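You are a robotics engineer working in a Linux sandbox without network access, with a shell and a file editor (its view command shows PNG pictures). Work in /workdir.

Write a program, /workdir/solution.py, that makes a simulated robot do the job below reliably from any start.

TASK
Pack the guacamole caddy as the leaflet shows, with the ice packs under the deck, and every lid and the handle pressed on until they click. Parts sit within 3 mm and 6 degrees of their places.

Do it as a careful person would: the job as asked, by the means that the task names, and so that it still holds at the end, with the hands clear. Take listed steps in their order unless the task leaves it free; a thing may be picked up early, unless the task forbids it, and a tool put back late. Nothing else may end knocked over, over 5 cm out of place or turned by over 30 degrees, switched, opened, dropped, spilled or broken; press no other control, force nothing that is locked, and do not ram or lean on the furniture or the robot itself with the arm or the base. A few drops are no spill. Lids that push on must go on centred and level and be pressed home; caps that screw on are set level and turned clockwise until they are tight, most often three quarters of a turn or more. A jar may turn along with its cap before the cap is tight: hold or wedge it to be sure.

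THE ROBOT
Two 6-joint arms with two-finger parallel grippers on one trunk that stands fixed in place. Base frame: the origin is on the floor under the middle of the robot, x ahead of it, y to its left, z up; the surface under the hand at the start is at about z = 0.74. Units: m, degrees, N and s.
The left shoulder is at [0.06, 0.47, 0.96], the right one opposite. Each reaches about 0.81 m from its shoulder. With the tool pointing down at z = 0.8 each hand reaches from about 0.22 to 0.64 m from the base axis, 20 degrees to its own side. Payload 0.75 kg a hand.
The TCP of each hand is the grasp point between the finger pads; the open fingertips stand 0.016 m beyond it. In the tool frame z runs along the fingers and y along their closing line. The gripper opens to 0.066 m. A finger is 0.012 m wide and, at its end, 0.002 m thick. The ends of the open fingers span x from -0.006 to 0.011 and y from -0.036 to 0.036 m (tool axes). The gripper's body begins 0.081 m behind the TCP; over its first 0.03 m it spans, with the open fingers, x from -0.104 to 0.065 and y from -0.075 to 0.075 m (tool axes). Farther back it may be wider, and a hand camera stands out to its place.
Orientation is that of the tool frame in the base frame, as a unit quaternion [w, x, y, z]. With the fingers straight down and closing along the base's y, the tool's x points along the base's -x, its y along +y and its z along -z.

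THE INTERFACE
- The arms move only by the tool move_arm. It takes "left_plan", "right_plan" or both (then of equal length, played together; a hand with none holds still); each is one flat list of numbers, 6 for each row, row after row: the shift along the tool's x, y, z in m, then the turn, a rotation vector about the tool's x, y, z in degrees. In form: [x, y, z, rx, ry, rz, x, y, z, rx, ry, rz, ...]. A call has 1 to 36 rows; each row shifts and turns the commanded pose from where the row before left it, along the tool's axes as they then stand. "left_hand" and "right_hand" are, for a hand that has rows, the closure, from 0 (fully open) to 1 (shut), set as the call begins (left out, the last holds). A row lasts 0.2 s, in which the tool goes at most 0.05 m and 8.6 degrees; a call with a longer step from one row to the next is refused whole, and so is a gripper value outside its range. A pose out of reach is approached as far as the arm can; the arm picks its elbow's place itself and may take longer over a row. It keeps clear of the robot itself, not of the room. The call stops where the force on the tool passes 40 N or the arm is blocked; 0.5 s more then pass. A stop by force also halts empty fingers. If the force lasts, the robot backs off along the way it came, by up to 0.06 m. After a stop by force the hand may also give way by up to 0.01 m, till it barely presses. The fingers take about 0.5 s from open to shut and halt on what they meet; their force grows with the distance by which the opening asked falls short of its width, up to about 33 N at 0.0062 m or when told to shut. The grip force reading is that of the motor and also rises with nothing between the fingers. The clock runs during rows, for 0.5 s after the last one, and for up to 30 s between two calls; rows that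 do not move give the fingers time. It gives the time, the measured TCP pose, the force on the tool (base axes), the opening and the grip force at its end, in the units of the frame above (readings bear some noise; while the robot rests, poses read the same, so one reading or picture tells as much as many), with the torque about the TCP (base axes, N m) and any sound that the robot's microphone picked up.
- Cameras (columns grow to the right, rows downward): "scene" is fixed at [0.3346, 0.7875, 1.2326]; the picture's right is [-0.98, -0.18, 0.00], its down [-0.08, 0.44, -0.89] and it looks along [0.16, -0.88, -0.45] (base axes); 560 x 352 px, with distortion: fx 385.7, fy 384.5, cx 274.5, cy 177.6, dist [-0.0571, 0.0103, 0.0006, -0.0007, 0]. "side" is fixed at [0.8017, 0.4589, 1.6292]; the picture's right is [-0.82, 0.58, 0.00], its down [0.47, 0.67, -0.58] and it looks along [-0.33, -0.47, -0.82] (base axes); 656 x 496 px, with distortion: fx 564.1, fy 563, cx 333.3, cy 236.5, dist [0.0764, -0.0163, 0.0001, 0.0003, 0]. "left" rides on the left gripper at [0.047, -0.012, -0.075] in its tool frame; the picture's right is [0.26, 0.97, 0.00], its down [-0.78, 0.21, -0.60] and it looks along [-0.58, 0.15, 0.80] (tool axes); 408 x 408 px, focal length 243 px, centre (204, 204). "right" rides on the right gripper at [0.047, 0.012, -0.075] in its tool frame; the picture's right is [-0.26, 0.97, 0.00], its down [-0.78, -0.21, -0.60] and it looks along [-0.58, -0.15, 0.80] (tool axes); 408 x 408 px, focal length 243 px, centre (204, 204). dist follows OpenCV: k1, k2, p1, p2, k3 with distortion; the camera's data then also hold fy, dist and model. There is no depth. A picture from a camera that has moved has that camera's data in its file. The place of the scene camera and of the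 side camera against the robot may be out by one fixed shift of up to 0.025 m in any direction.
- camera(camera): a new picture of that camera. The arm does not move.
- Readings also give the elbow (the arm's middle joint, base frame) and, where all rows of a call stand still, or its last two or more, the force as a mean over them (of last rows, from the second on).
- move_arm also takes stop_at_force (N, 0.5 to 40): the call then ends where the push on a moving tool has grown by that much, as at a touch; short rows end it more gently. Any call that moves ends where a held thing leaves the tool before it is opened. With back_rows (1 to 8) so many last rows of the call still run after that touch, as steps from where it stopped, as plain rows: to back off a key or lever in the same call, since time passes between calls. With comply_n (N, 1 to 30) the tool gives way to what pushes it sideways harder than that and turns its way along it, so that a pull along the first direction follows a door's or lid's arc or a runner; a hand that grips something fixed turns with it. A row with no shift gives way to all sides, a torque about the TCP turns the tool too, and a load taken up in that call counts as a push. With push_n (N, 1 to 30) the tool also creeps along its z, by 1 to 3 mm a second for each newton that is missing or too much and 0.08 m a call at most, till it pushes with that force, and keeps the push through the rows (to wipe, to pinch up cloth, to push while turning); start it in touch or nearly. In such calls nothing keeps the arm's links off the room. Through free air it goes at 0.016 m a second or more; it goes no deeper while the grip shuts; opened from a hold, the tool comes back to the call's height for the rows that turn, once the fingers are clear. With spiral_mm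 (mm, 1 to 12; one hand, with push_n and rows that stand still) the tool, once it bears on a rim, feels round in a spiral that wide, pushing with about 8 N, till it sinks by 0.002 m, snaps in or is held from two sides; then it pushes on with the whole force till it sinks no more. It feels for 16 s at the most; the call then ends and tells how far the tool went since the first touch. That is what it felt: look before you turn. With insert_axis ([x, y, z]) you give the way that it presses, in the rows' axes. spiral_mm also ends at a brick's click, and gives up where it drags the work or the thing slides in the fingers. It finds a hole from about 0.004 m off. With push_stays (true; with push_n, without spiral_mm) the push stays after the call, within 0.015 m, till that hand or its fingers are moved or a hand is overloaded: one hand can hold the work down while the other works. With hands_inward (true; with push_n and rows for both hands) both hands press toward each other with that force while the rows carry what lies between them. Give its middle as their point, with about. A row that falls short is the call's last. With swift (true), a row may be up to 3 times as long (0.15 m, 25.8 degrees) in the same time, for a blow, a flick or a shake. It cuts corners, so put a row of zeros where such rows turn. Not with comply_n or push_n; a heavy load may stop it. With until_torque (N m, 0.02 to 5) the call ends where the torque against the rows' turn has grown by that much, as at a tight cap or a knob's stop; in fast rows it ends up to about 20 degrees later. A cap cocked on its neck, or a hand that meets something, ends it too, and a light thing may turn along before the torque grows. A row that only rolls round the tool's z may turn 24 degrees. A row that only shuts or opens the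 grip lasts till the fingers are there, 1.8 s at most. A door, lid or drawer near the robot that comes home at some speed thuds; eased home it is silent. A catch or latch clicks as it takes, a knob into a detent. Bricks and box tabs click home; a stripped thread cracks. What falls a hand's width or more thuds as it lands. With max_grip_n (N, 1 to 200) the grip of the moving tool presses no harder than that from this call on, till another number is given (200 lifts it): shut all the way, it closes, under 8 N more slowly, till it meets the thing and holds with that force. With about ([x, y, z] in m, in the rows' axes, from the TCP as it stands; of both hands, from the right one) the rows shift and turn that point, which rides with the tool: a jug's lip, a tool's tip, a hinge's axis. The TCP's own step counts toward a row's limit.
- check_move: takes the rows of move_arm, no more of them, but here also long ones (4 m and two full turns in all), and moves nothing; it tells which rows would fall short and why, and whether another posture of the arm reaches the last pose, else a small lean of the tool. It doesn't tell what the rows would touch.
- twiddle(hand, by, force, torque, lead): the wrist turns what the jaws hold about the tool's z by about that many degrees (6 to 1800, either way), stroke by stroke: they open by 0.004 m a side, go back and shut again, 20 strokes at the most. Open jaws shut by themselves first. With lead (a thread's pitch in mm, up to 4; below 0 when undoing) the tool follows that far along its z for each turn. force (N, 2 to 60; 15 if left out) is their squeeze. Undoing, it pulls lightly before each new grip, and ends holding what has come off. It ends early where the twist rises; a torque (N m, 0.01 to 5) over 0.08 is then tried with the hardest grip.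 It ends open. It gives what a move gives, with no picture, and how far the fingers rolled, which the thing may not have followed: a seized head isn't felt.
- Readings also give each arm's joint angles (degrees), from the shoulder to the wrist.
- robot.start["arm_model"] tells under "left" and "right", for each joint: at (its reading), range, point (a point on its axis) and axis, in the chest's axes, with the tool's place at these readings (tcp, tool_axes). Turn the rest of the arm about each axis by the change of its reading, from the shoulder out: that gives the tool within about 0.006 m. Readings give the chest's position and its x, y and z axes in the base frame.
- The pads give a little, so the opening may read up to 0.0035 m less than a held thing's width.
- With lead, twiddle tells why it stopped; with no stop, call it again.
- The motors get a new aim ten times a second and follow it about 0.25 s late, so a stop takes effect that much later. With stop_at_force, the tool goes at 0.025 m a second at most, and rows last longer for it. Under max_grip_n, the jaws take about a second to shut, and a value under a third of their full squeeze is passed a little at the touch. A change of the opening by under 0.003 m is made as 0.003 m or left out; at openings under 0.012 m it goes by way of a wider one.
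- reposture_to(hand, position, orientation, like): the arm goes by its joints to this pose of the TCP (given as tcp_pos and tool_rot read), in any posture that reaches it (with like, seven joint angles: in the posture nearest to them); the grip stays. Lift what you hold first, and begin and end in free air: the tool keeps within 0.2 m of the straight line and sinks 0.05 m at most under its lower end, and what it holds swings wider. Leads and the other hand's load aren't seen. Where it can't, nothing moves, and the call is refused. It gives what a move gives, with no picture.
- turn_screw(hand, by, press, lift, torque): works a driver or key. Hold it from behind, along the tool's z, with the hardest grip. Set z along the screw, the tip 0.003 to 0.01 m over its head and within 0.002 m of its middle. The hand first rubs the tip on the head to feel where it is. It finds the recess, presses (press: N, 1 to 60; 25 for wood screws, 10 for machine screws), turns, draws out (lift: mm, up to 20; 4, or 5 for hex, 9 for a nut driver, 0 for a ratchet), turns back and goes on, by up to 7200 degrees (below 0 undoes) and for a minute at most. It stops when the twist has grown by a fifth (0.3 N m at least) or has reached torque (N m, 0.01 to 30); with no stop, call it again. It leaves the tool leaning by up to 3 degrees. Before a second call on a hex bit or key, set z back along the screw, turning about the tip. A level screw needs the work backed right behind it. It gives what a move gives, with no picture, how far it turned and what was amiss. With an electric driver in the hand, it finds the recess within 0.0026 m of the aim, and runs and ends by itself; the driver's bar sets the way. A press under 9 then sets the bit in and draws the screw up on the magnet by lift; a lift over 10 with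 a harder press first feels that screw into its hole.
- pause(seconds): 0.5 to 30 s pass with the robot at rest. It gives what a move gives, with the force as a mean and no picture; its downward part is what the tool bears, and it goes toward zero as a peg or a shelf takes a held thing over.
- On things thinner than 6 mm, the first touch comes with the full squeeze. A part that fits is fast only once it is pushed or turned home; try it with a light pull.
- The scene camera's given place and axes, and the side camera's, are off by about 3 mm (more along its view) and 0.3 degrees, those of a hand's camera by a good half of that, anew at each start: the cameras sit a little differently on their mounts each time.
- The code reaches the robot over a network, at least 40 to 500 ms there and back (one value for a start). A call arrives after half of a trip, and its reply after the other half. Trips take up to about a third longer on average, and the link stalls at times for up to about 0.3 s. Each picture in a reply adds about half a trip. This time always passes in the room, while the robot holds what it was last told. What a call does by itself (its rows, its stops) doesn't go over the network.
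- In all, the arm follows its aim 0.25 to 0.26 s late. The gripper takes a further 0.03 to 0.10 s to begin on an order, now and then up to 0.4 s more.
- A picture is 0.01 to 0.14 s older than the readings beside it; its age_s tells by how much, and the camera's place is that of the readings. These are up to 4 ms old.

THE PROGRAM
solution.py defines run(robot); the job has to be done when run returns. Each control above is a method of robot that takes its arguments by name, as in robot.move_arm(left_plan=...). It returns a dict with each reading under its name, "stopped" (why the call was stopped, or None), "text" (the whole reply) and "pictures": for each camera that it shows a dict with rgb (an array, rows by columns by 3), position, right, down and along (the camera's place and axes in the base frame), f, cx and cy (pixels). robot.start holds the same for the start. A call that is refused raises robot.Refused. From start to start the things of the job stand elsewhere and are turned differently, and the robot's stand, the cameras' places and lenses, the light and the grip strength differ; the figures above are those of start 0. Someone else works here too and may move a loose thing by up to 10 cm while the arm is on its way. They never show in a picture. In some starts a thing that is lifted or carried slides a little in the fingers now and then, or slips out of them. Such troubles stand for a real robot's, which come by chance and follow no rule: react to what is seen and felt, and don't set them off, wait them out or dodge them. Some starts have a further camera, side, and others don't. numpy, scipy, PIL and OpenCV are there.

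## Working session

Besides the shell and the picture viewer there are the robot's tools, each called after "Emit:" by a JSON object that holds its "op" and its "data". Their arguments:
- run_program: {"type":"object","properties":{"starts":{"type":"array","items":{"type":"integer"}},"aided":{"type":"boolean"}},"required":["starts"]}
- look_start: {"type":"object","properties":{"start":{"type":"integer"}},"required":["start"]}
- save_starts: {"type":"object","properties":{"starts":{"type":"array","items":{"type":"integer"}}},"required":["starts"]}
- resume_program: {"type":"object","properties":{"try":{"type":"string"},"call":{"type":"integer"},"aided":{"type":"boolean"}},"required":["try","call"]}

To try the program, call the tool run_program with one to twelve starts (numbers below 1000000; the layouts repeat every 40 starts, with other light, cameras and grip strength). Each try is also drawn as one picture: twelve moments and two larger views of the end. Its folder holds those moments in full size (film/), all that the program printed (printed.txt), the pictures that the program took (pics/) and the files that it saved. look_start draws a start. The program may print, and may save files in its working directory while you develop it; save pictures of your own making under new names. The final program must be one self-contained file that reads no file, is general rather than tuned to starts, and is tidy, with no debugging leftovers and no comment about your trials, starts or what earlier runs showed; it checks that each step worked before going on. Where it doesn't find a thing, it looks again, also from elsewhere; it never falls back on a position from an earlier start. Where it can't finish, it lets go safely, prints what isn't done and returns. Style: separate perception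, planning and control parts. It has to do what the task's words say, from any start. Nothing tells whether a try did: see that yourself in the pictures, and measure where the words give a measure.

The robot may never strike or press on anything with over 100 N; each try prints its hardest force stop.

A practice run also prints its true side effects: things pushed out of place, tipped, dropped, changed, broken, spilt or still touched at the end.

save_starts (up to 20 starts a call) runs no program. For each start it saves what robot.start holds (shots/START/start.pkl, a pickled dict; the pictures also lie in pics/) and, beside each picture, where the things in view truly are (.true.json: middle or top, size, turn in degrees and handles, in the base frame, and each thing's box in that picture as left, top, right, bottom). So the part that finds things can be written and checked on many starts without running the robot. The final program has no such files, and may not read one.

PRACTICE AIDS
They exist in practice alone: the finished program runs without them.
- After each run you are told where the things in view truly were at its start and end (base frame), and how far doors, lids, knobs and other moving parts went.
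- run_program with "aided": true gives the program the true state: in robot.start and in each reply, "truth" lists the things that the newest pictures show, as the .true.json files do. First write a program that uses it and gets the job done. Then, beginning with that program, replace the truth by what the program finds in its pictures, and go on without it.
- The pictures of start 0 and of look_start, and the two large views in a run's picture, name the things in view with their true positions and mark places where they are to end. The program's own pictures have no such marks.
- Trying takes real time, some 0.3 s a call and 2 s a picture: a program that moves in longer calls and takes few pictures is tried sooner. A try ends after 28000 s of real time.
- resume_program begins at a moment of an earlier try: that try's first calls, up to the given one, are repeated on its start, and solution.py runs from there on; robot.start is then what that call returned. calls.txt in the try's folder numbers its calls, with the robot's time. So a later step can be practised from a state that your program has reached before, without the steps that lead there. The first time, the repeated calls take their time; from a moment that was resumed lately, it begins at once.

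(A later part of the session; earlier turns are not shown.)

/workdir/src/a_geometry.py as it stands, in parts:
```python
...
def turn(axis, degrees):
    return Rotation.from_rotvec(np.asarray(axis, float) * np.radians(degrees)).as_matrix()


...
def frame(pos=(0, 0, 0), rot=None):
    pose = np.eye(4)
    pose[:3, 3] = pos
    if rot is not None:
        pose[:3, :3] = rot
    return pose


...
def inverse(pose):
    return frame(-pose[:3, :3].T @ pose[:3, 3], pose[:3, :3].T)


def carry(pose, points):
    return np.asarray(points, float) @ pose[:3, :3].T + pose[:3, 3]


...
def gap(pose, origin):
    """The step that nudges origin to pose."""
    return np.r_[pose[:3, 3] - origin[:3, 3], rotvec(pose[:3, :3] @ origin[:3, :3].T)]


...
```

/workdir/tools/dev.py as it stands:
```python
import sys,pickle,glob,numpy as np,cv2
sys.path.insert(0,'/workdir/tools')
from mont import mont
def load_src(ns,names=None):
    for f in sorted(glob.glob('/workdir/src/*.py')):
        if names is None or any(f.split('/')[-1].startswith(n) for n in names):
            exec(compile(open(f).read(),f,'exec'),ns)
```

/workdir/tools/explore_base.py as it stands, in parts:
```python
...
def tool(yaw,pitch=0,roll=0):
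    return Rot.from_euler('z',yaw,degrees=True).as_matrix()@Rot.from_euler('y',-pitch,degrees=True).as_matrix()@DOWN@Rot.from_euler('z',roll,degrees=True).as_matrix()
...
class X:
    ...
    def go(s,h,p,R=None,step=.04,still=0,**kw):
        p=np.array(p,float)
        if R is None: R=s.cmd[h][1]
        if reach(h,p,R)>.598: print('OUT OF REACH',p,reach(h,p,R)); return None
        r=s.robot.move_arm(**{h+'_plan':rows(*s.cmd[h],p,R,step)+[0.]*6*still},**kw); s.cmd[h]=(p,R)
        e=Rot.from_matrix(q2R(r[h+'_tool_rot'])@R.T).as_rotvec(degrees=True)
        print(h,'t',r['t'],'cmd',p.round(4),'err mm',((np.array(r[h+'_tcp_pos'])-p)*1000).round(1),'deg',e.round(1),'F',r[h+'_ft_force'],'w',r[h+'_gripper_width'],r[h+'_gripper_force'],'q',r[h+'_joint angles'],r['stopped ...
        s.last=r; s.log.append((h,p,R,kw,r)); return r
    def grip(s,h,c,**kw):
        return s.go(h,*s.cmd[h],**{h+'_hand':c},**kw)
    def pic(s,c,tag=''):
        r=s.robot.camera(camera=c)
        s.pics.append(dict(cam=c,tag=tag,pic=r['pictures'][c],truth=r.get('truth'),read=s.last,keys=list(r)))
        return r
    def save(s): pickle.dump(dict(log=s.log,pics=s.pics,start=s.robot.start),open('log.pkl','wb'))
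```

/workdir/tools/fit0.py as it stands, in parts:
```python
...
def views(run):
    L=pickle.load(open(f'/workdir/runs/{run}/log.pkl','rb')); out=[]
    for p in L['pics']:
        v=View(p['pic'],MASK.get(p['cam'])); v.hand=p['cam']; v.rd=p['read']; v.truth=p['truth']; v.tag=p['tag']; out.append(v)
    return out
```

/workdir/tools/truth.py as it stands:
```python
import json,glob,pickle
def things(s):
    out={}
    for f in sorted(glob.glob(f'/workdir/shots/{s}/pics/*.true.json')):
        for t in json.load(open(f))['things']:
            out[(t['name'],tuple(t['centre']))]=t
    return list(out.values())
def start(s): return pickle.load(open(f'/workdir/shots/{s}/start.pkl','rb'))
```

View /workdir/view/a.png

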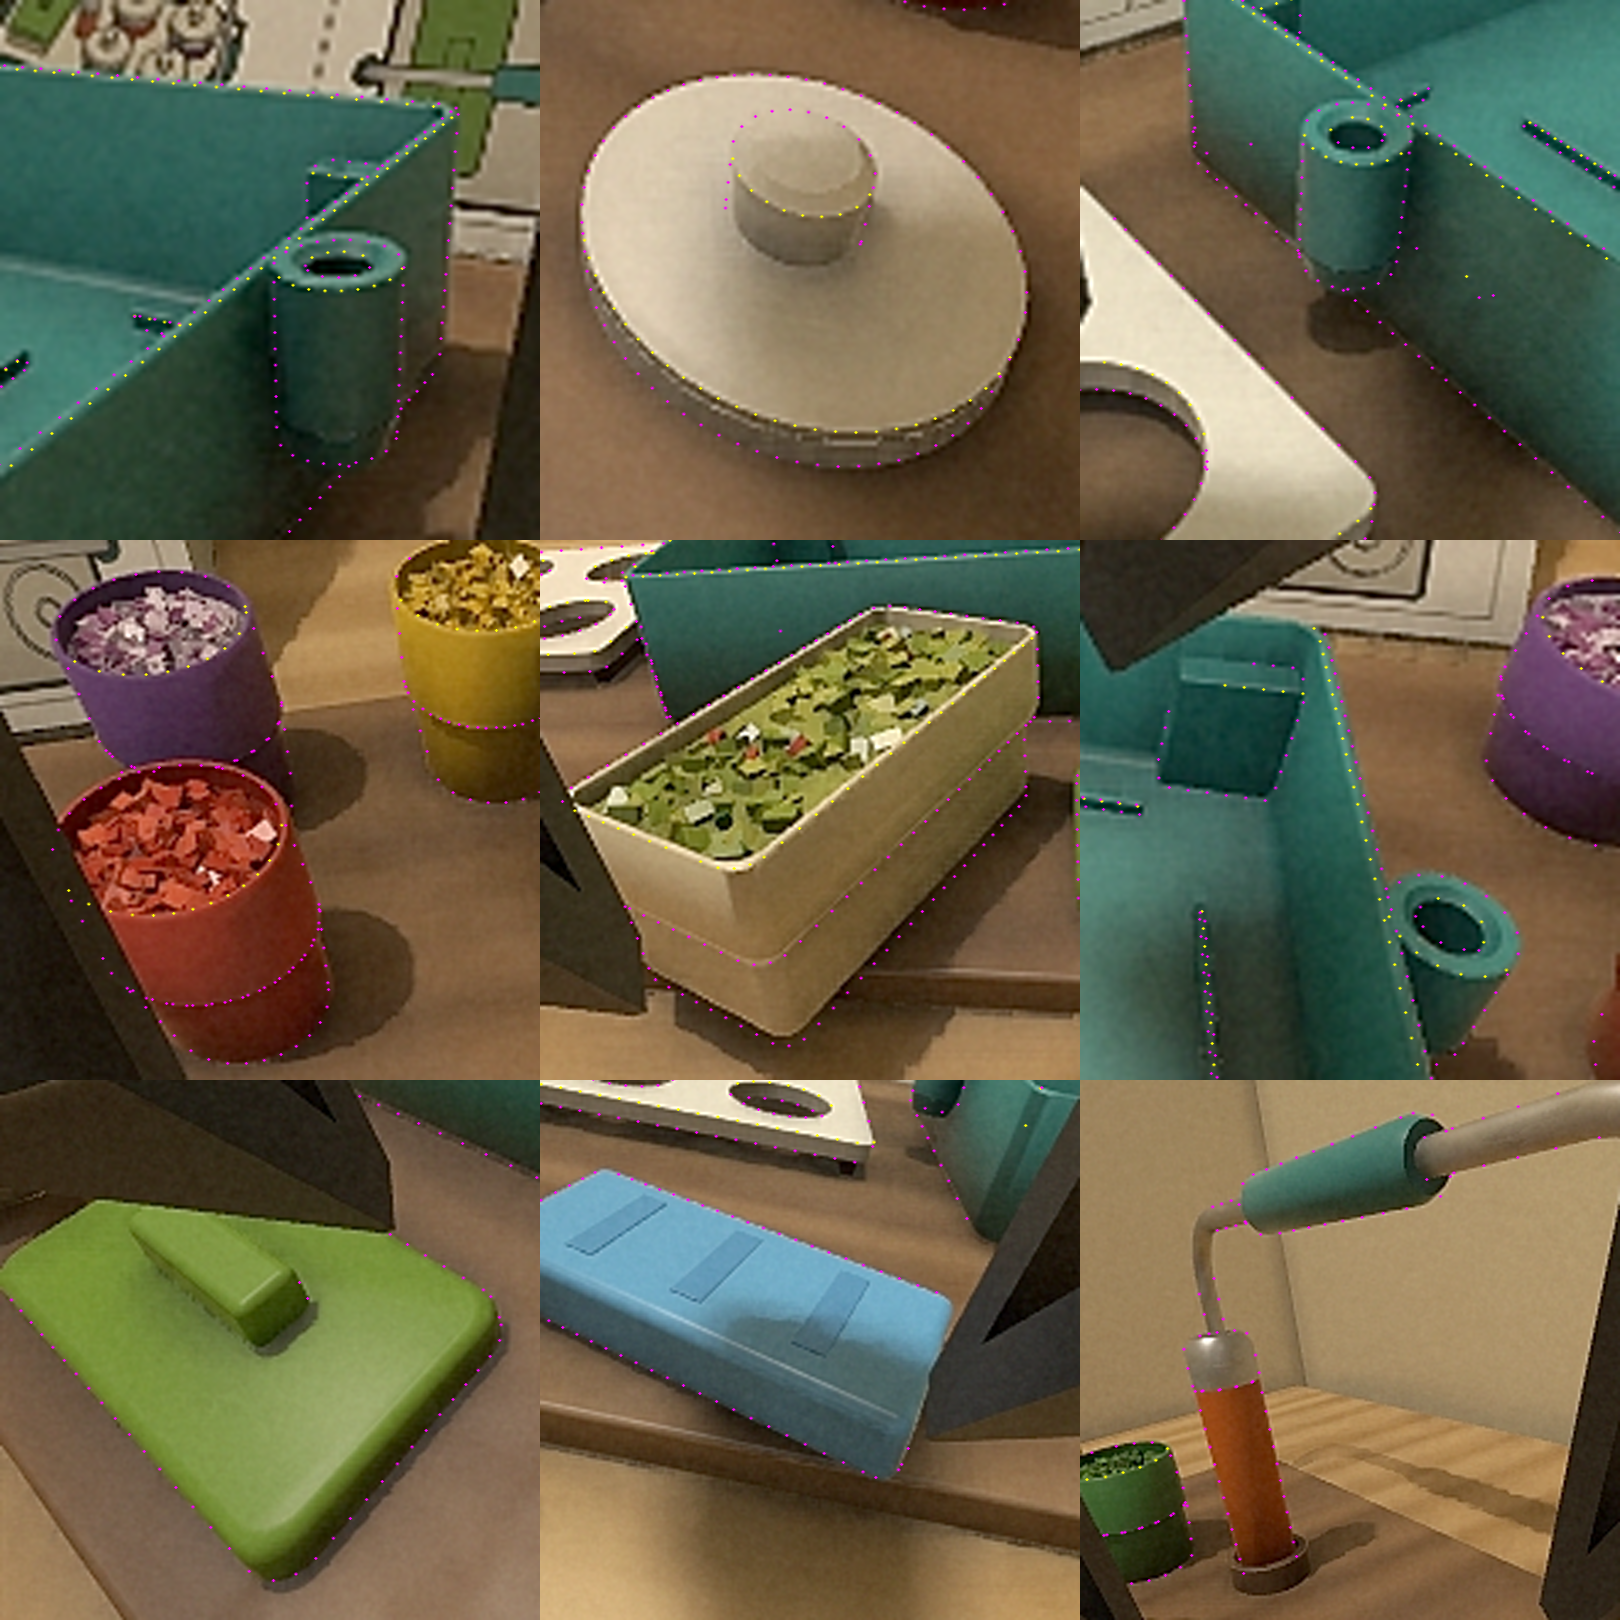

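```bash
cd /workdir
cat > /tmp/t.py <<'E'
import sys; sys.path.insert(0,'/workdir/tools')
from geo import *
import truth
np.set_printoptions(linewidth=200,suppress=True,precision=2)
V=views('006_start0')[:30]
P,G=pickle.load(open('/tmp/poses2.pkl','rb'))
AM=truth.start(0)['arm_model']
def fk(h,q):
    m=AM[h]; T=np.eye(4); ax=[];pt=[]
    for j in (0,1,3,4,5,6):
        a=np.array(m['axis'][j]); a/=np.linalg.norm(a); p=np.array(m['point'][j])+[0,0,.96]
        ax.append(T[:3,:3]@a); pt.append(carry(T,p))
        R=turn(a,q[j]-m['at'][j]); T=T@frame(p-R@p,R)
    T=T@frame(np.array(m['tcp'])+[0,0,.96],np.array(m['tool_axes']).T)
    J=np.array([np.r_[np.cross(a,T[:3,3]-p),a] for a,p in zip(ax,pt)]).T
    return T,J
for v,p in zip(V,P):
    h=v.hand; q=v.rd[h+'_joint angles']; T,J=fk(h,q)
    qq=v.rd[h+'_tool_rot']; Tr=frame(v.rd[h+'_tcp_pos'],Rotation.from_quat([*qq[1:],qq[0]]).as_matrix())
    true=p@inverse(v.read)@Tr; g=gap(true,Tr)
    print(h[0],np.array(q)[[0,1,3,4,5,6]].round(0),'fk',(gap(T,Tr)[:3]*1e3).round(1),'err',g[:3]*1e3,'tool',Tr[:3,:3].T@g[3:]*57.3,'dq',np.degrees(np.linalg.solve(J,g)).round(1))
E
python3 /tmp/t.py
```

```text
r [30. 39. 58.  0. 83. 11.] fk [ 0.2 -0.   0.2] err [-4.15  3.73 -0.28] tool [-1.3  -1.45  0.46] dq [ 0.2 -1.9  3.5  1.  -3.2  0.5]
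r [34. 43. 52. -1. 71.  4.] fk [-0.1  0.1  0.3] err [-5.16  3.43 -0.38] tool [-0.87 -1.84  0.66] dq [ 0.3 -2.5  4.9  0.7 -4.3  0.8]
r [39. 43. 58. -2. 55.  5.] fk [-0.1  0.2 -0.5] err [-4.34  2.41  0.6 ] tool [-0.96 -1.57  0.73] dq [ 0.2 -1.7  3.5  0.9 -3.4  0.4]
r [44. 43. 60. -4. 57. 11.] fk [ 0.  -0.  -0.2] err [-4.86  4.17  0.34] tool [-0.88 -1.45  0.77] dq [ 0.4 -1.3  2.7  0.4 -3.   1. ]
r [40. 38. 84. -8. 35. 16.] fk [ 0.2 -0.2  0.2] err [-4.31  3.54 -0.08] tool [-0.91 -1.63  0.95] dq [ 0.4 -0.9  2.2  0.3 -3.1  1.2]
r [ 20.  25. 101.  16.  38. -42.] fk [0.4 0.  0.1] err [-2.91 -0.26  0.35] tool [ 0.53 -1.53  0.97] dq [-0.  -1.1  2.2  1.4 -2.6 -0.4]
r [ 22.  44.  53.  -7.  90. -48.] fk [0.1 0.5 0.1] err [-3.71  0.27 -1.07] tool [ 0.37 -1.72  0.35] dq [-0.2 -2.3  4.3  1.  -3.4  0.4]
r [ 15.  48.  42.   4. 105.  15.] fk [-0.2 -0.3  0.2] err [-3.32  3.66 -0.54] tool [-1.5  -1.5   0.14] dq [ 0.1 -3.1  5.6  1.1 -4.3  0.3]
r [12. 43. 63.  0. 76. 12.] fk [0.  0.3 0.6] err [-3.1   4.21 -0.08] tool [-1.06 -1.42  0.59] dq [ 0.2 -1.8  3.3  0.8 -3.1  0.6]
r [13. 36. 81.  2. 74. 12.] fk [-0.1  0.4 -0.2] err [-2.56  4.13 -0.29] tool [-1.32 -1.3   0.57] dq [ 0.1 -1.3  2.2  1.1 -2.5  0.4]
r [ 16.  22. 104.   3.  65.  14.] fk [ 0.  -0.3  0.4] err [-3.21  4.76  0.73] tool [-1.28 -1.19  0.73] dq [ 0.3 -1.2  1.7  1.1 -2.   0.5]
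r [ 32.  18. 126. -43.  20.  71.] fk [ 0.1 -0.1 -0. ] err [-5.85  6.44 -1.07] tool [-1.56 -0.25  1.13] dq [ 0.8 -0.4  1.2 -1.1 -1.8  3. ]
r [ 15.  14. 126. -35.  24.  65.] fk [ 0.4 -0.1  0.3] err [-3.64  5.61 -0.79] tool [-1.71 -0.44  1.  ] dq [ 0.4 -0.7  1.5 -0.5 -2.3  2. ]
r [  5.   6. 110.  -5.  56.  28.] fk [ 0.  -0.1  0.3] err [-1.98  5.24 -0.63] tool [-1.25 -1.28  0.85] dq [ 0.5 -1.1  1.8  0.5 -2.3  1.1]
r [10. 29. 68.  0. 82. 80.] fk [-0.7  0.2 -0.4] err [ 1.37  3.92 -0.09] tool [-1.95  0.65  0.42] dq [ 0.  -0.9  1.6  1.  -2.5  0.3]
r [36. 44. 58.  8. 90. 36.] fk [-0.2 -0.3 -0.5] err [-3.99  5.45  1.09] tool [-1.8  -0.66  0.17] dq [ 0.3 -1.5  2.4  1.1 -2.6  0.3]
r [ 50.  23. 112. -25.  33.  60.] fk [-0.2  0.1 -0.3] err [-5.73  6.46 -1.33] tool [-1.55 -0.54  1.09] dq [ 0.8 -0.2  0.9 -0.1 -2.   2.1]
r [ 54.  26. 102. -18.  36.  43.] fk [-0.1 -0.2 -0.3] err [-5.17  5.65 -0.8 ] tool [-1.34 -1.    1.14] dq [ 0.7 -0.3  1.  -0.1 -2.2  2. ]
l [29. 46. 38.  0. 95. 29.] fk [-0.2  0.2 -0.2] err [ 1.28 -1.78 -1.31] tool [ 0.   -0.73 -3.74] dq [ 0.2 -0.2  0.6 -0.4 -1.   3.9]
l [26. 47. 51.  0. 76.  6.] fk [0.4 0.3 0.7] err [ 1.02 -0.84 -0.45] tool [-0.11 -0.72 -3.73] dq [ 0.1 -0.3  0.7 -0.2 -1.1  3.9]
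l [ 31.  38.  96. -22.  15.  32.] fk [-0.2 -0.3  0.4] err [-1.85 -0.66  1.57] tool [ 0.46 -0.5  -3.53] dq [ 0.  -0.5  0.8 -0.  -1.   3.6]
l [32. 52. 40.  3. 68. -8.] fk [ 0.2  0.7 -0.1] err [ 0.57 -1.68  0.17] tool [-0.44 -0.61 -3.72] dq [ 0.2 -0.3  0.7 -0.5 -1.1  4.1]
l [ 35.  52.  47.   7.  68. -26.] fk [0.5 0.4 0.2] err [ 0.29 -1.61 -0.97] tool [-0.69 -0.53 -3.68] dq [ 0.3 -0.4  1.  -0.4 -1.4  4. ]
l [40. 50. 53.  4. 88. 20.] fk [-0.4 -0.1 -0.1] err [ 0.25 -0.41 -2.08] tool [-0.02 -0.78 -3.73] dq [ 0.1 -0.5  1.2 -0.2 -1.5  3.8]
l [21. 32. 84.  4. 74. 19.] fk [-0.2 -0.  -0.3] err [ 0.35  0.28 -1.58] tool [ 0.17 -0.77 -3.71] dq [-0.  -0.3  0.8 -0.1 -1.3  3.7]
l [ 52.  30. 102. -32.  32.  68.] fk [-0.1 -0.5  0.2] err [-0.72 -0.93 -1.81] tool [ 0.31 -0.47 -3.57] dq [ 0.2  0.1  0.4 -1.1 -0.9  4.8]
l [30. -4. 98.  0. 86. 30.] fk [-0.2  0.1  0.5] err [-0.9  -2.88 -1.75] tool [-0.1  -0.89 -3.91] dq [ 0.8 -0.3  0.7 -0.5 -1.1  4.7]
r [31. 46. 53. -0. 80. 31.] fk [-0.1 -0.1 -0.4] err [-3.27  5.71 -0.5 ] tool [-1.52 -0.92  0.58] dq [ 0.4 -1.4  2.8  0.8 -2.9  0.8]
r [ 31.  47.  52.  -0.  80. -58.] fk [-0.1 -0.1 -0.1] err [-3.31  0.8  -0.52] tool [ 0.79 -1.49  0.53] dq [-0.1 -2.1  4.   0.9 -3.4  0.3]
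r [ 31.  51.  57.  -0.  72. -59.] fk [-0.4  0.2 -0.1] err [-2.86  2.17 -0.33] tool [ 0.72 -1.42  0.72] dq [ 0.  -1.5  3.   0.9 -2.9  0.5]
```

```bash
cd /workdir; cat >> /tmp/t.py <<'E'
print('-----')
for h in ('right','left'):
  D=[]
  for v,p in zip(V,P):
    if v.hand!=h: continue
    q=v.rd[h+'_joint angles']; T,J=fk(h,q)
    qq=v.rd[h+'_tool_rot']; Tr=frame(v.rd[h+'_tcp_pos'],Rotation.from_quat([*qq[1:],qq[0]]).as_matrix())
    true=p@inverse(v.read)@Tr; g=gap(true,Tr); D.append((q,T,J,g))
  B=lambda R: np.block([[R,np.zeros((3,3))],[np.zeros((3,3)),R]])
  W=np.array([1e3,1e3,1e3,200,200,200])
  for name,f in dict(joints=lambda q,T,J:J, jm=lambda q,T,J:np.hstack([J,B(T[:3,:3])[:,:5]]), jmb=lambda q,T,J:np.hstack([J,B(T[:3,:3])[:,:5],np.eye(6)[:,:3]]),jmbs=lambda q,T,J:np.hstack([J,B(T[:3,:3])[:,:5],np.eye(6)[:,:3],J[:,1:5]*J[2,1:5]]),
       rot=lambda q,T,J:np.hstack([J*np.array([0,0,0,1,1,1])[:,None],B(T[:3,:3])[:,:5],np.eye(6)[:,:3]]),rotj=lambda q,T,J:np.hstack([J,J[:,1:5]*np.array([0,0,0,1,1,1])[:,None],B(T[:3,:3])[:,:5],np.eye(6)[:,:3]])).items():
    A=np.vstack([f(*d[:3])*W[:,None] for d in D]); b=np.concatenate([d[3]*W for d in D])
    x=np.linalg.solve(A.T@A+np.eye(A.shape[1])*50,A.T@b); r=((b-A@x).reshape(-1,6)/W*[1e3,1e3,1e3,57.3,57.3,57.3])
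    print(h,name,'rms',r.std(0),'x',x*1e3)
E
python3 /tmp/t.py | sed -n '/-----/,$p'
```

```text
-----
right joints rms [1.69 2.41 1.01 0.18 0.17 0.12] x [  4.32 -16.03  29.44  14.3  -36.6   10.76]
right jm rms [0.6  1.37 0.75 0.15 0.13 0.09] x [ -0.09 -13.99  18.02  12.88 -27.13   6.76   3.23   2.73   2.13  -3.38  -4.25]
right jmb rms [0.35 0.58 0.54 0.11 0.11 0.08] x [ -5.79  -0.02  -2.28  14.15 -24.52   0.51   2.67   2.16  -0.08  -2.79  -1.17  -5.75   0.68  -1.  ]
right jmbs rms [0.38 0.55 0.45 0.1  0.12 0.08] x [ -5.75  -4.69  -4.09  14.6  -24.58   0.45   2.5    2.21  -0.57  -2.19  -0.58  -5.42   0.69  -2.17  -3.65 -15.49  21.91  38.44]
right rot rms [0.87 1.16 0.72 0.1  0.11 0.08] x [ -5.55  -1.07  -1.07  13.99 -25.65   0.81   1.92   2.19  -2.13  -2.64  -0.41  -1.44   2.7   -2.1 ]
right rotj rms [0.36 0.59 0.46 0.1  0.11 0.08] x [ -6.22   2.23  -4.28  14.   -20.38   0.17   0.04   0.04  -0.03  -5.47   2.58   2.13  -0.65  -2.72  -0.4   -5.58   1.15  -0.95]
left joints rms [0.7  1.   0.7  0.14 0.1  0.1 ] x [  2.37  -4.    10.93  -4.04 -17.89  68.26]
left jm rms [0.53 0.9  0.71 0.14 0.11 0.1 ] x [ -0.48  -6.15  13.13  -1.04 -16.7   64.5   -0.24  -1.25   0.62  -3.23  -3.43]
left jmb rms [0.56 0.79 0.68 0.13 0.11 0.09] x [ -4.13  -3.8   12.26  -1.64 -17.05  61.23  -0.92  -0.76   0.73  -2.04  -4.34  -1.98  -1.92   1.01]
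left jmbs rms [0.6  0.76 0.67 0.13 0.1  0.09] x [ -3.96  -3.76  15.12  -2.04 -16.81  61.42  -0.87  -0.8    1.03  -1.4   -4.91  -1.88  -1.96   1.4   -0.25   9.83 -29.1  -19.35]
left rot rms [0.74 0.96 0.93 0.12 0.1  0.08] x [ -3.48   1.68   1.68  -4.95 -13.46  62.95  -1.56   1.05  -1.87   0.24  -2.1   -1.41  -1.82  -2.91]
left rotj rms [0.56 0.69 0.58 0.12 0.1  0.08] x [ -5.45  -2.67  10.69   8.03 -20.19  61.09  -1.61  -1.61 -13.03   5.68  -0.98  -0.77   1.     0.56  -2.5   -2.31  -0.61   1.31]
```

```bash
cd /workdir
cat > /tmp/e.py <<'E'
def run(robot):
    x=X(robot)
    x.go('left',[.30,.25,1.0],tool(0))
    P=np.array([.52,-.15,.9])
    x.go('right',P,tool(30,10))
    for d in ([0,0,-1],[0,0,1],[.8,.6,0],[-.8,-.6,0],[-.6,.8,0],[.6,-.8,0]):
        for k in range(8):
            P=P+np.array(d)*.004; x.go('right',P)
    rng=np.random.default_rng(0)
    for i in range(40):
        P=np.array([rng.uniform(.33,.55),rng.uniform(-.35,-.12),rng.uniform(.9,1.0)])
        R=tool(rng.uniform(-20,60),rng.uniform(0,25),rng.uniform(-30,30))
        if x.go('right',P,R,still=i%2*3):
            x.go('right',P+rng.normal(size=3)*.012,R@Rot.from_rotvec(rng.normal(size=3)*2,degrees=True).as_matrix())
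    # table edge
    x.go('right',[.28,-.2,.95],tool(0,-25)); x.pic('right')
    x.go('right',[.28,-.45,.95],tool(0,-25)); x.pic('right')
    # look at the right gripper with the left camera
    x.go('right',[.36,-.06,.86],tool(0))
    x.go('left',[.36,.2,.92],tool(-90,40)); x.pic('left','g'); 
    x.go('left',[.36,.12,.92],tool(-90,40)); x.pic('left','g'); 
    for yaw in (45,90,135,-45,-90):
        if yaw==-45: x.go('right',[.36,-.06,.86],tool(40))
        x.go('right',[.36,-.06,.86],tool(yaw),still=3); x.pic('left','g')
    x.grip('right',1,still=5); x.pic('left','g')
    x.go('right',[.36,-.06,.86],tool(0),still=3); x.pic('left','g')
    for c in (0,.2,.4,.6,.8,1):
        x.grip('right',c,still=5); x.pic('right','w')
    x.save()
E
cat tools/explore_base.py /tmp/e.py > solution.py
```

```text
(no output)
```

Emit:
{"op": "run_program", "data": {"starts": [0]}}

```text
start 0: the program ran to its end; ended at 233 s after 166 calls; force stops 0; side effects: none; picture: runs/007_start0/film.png
truly, at the start (base frame, m): blue ice pack middle [0.489, 0.295, 0.761], turned -26.0 degrees; blue ice pack middle [0.465, 0.118, 0.761], turned -20.0 degrees; white cup deck middle [0.65, 0.195, 0.765], turned -90.0 degrees; guacamole tub middle [0.459, -0.057, 0.777], turned 67.0 degrees; red tomato cup middle [0.63, -0.305, 0.777], turned -90.0 degrees; purple onion cup middle [0.712, -0.305, 0.777], turned -90.0 degrees; green cilantro cup middle [0.648, -0.418, 0.777], turned 2.0 degrees; yellow corn cup middle [0.712, -0.39, 0.777], turned -90.0 degrees; orange chili shaker middle [0.59, -0.455, 0.8], turned -90.0 degrees; green tub cover middle [0.472, -0.178, 0.764], turned 0.0 degrees; white cup lid middle [0.546, -0.305, 0.764], turned -90.0 degrees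; white cup lid middle [0.546, -0.392, 0.764], turned -90.0 degrees; white cup lid middle [0.416, -0.299, 0.761], turned 38.0 degrees; white cup lid middle [0.414, -0.433, 0.761], turned -99.0 degrees; carrying handle middle [0.59, -0.508, 0.825], turned 0.0 degrees; teal caddy base middle [0.62, -0.1, 0.78], turned -90.0 degrees
truly, at the end (base frame, m): blue ice pack middle [0.489, 0.295, 0.761], turned -26.0 degrees; blue ice pack middle [0.465, 0.118, 0.761], turned -20.0 degrees; white cup deck middle [0.65, 0.195, 0.765], turned -90.0 degrees; guacamole tub middle [0.459, -0.057, 0.777], turned 67.0 degrees; red tomato cup middle [0.63, -0.305, 0.777], turned -90.0 degrees; purple onion cup middle [0.712, -0.305, 0.777], turned -90.0 degrees; green cilantro cup middle [0.648, -0.418, 0.777], turned 2.0 degrees; yellow corn cup middle [0.712, -0.39, 0.777], turned -90.0 degrees; orange chili shaker middle [0.59, -0.455, 0.8], turned -90.0 degrees; green tub cover middle [0.472, -0.178, 0.764], turned 0.0 degrees; white cup lid middle [0.546, -0.305, 0.764], turned -90.0 degrees; white cup lid middle [0.546, -0.392, 0.764], turned -90.0 degrees; white cup lid middle [0.416, -0.299, 0.761], turned 38.0 degrees; white cup lid middle [0.414, -0.433, 0.761], turned -99.0 degrees; carrying handle middle [0.59, -0.508, 0.825], turned 0.0 degrees; long walnut board middle [0.59, -0.1, 0.758], turned -90.0 degrees
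]
left t 191.0 cmd [0.36 0.12 0.92] err mm [-4.   4.4  3.8] deg [-0.7 -0.  -0. ] F [-2.4, 1.7, 0.9] w 0.0659 0.1 q [36.1, 11.3, 0.0, 112.6, 51.6, 42.1, -89.4] None []
right t 193.9 cmd [ 0.36 -0.06  0.86] err mm [ 2.  -0.9  2.4] deg [-0.1 -0.7  0. ] F [-1.6, -1.6, 0.1] w 0.0659 0.0 q [53.8, 36.4, 0.0, 73.8, -0.6, 69.4, 9.0] None []
right t 196.8 cmd [ 0.36 -0.06  0.86] err mm [ 1.8 -1.   2.3] deg [-0.1 -0.6 -0.2] F [-2.6, -3.9, -0.3] w 0.0659 0.0 q [53.8, 36.4, 0.0, 73.8, -0.7, 69.6, -35.9] None []
right t 199.8 cmd [ 0.36 -0.06  0.86] err mm [ 1.7 -0.6  2.4] deg [-0.3 -0.7 -0.2] F [-2.3, -2.9, 0.1] w 0.0659 0.1 q [53.9, 36.5, 0.0, 73.7, -0.8, 69.6, -80.6] None []
right t 203.3 cmd [ 0.36 -0.06  0.86] err mm [1.8 0.1 2.8] deg [-0.3 -0.6  0.2] F [-1.7, -3.0, 0.3] w 0.0659 0.1 q [53.9, 36.6, 0.0, 73.4, -0.7, 69.9, 13.8] None []
right t 206.9 cmd [ 0.36 -0.06  0.86] err mm [ 1.6 -0.8  1.2] deg [-0.4 -0.7  0.1] F [0.5, 0.1, 0.3] w 0.0659 0.0 q [53.9, 36.7, 0.0, 73.6, -0.8, 69.6, 99.0] None []
right t 209.8 cmd [ 0.36 -0.06  0.86] err mm [ 1.5 -0.9  0.3] deg [-0.5 -0.6  0.2] F [-0.8, -1.2, 1.0] w 0.0659 0.1 q [53.9, 36.7, 0.0, 73.8, -0.9, 69.4, 144.0] None []
right t 212.6 cmd [ 0.36 -0.06  0.86] err mm [ 0.9 -0.1  0. ] deg [-0.3 -0.6  0.2] F [-0.1, -0.5, -0.2] w 0.0 23.3 q [53.9, 36.7, 0.0, 73.8, -0.6, 69.4, 143.9] None []
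right t 216.7 cmd [ 0.36 -0.06  0.86] err mm [1.9 0.4 0.9] deg [-0.2 -0.7 -0.3] F [1.2, 1.5, 0.3] w 0.0 23.1 q [54.0, 36.8, 0.0, 73.5, -0.7, 69.5, 54.4] None []
right t 219.5 cmd [ 0.36 -0.06  0.86] err mm [0.7 0.2 0.5] deg [-0.3 -0.5  0. ] F [-1.3, -0.8, -0.1] w 0.0659 0.1 q [53.9, 36.8, 0.0, 73.6, -0.5, 69.7, 54.1] None []
right t 222.0 cmd [ 0.36 -0.06  0.86] err mm [ 1.4 -0.3  0.4] deg [-0.3 -0.6  0.1] F [-1.6, -2.0, 0.3] w 0.053 0.1 q [53.9, 36.8, 0.0, 73.5, -0.7, 69.7, 54.1] None []
right t 224.6 cmd [ 0.36 -0.06  0.86] err mm [1.5 0.  0. ] deg [-0.3 -0.6  0.1] F [0.9, 1.5, -0.2] w 0.0402 0.0 q [54.0, 36.8, 0.0, 73.6, -0.7, 69.5, 54.1] None []
right t 227.1 cmd [ 0.36 -0.06  0.86] err mm [ 1.5  0.  -0.2] deg [-0.3 -0.6  0.1] F [-1.2, -1.4, -0.3] w 0.0261 0.1 q [54.0, 36.8, 0.0, 73.6, -0.7, 69.5, 54.0] None []
right t 229.9 cmd [ 0.36 -0.06  0.86] err mm [ 1.4  0.2 -0.2] deg [-0.3 -0.6  0.2] F [-1.2, -1.8, 0.9] w 0.0129 0.1 q [54.0, 36.9, 0.0, 73.5, -0.7, 69.6, 54.0] None []
right t 232.4 cmd [ 0.36 -0.06  0.86] err mm [ 1.  -0.2 -1.3] deg [-0.3 -0.6  0.2] F [1.4, 1.0, 1.7] w 0.0 26.3 q [54.0, 36.9, 0.0, 73.8, -0.7, 69.3, 54.0] None []
```

```bash
cd /workdir; python3 tools/mont.py -r -g 0.6 $(ls runs/007_start0/pics/*left.png | tail -n +2 ) $(ls runs/007_start0/pics/*right.png | tail -n +2 | sed -n '1,2p;4,8p')
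```

```text
(no output)
```

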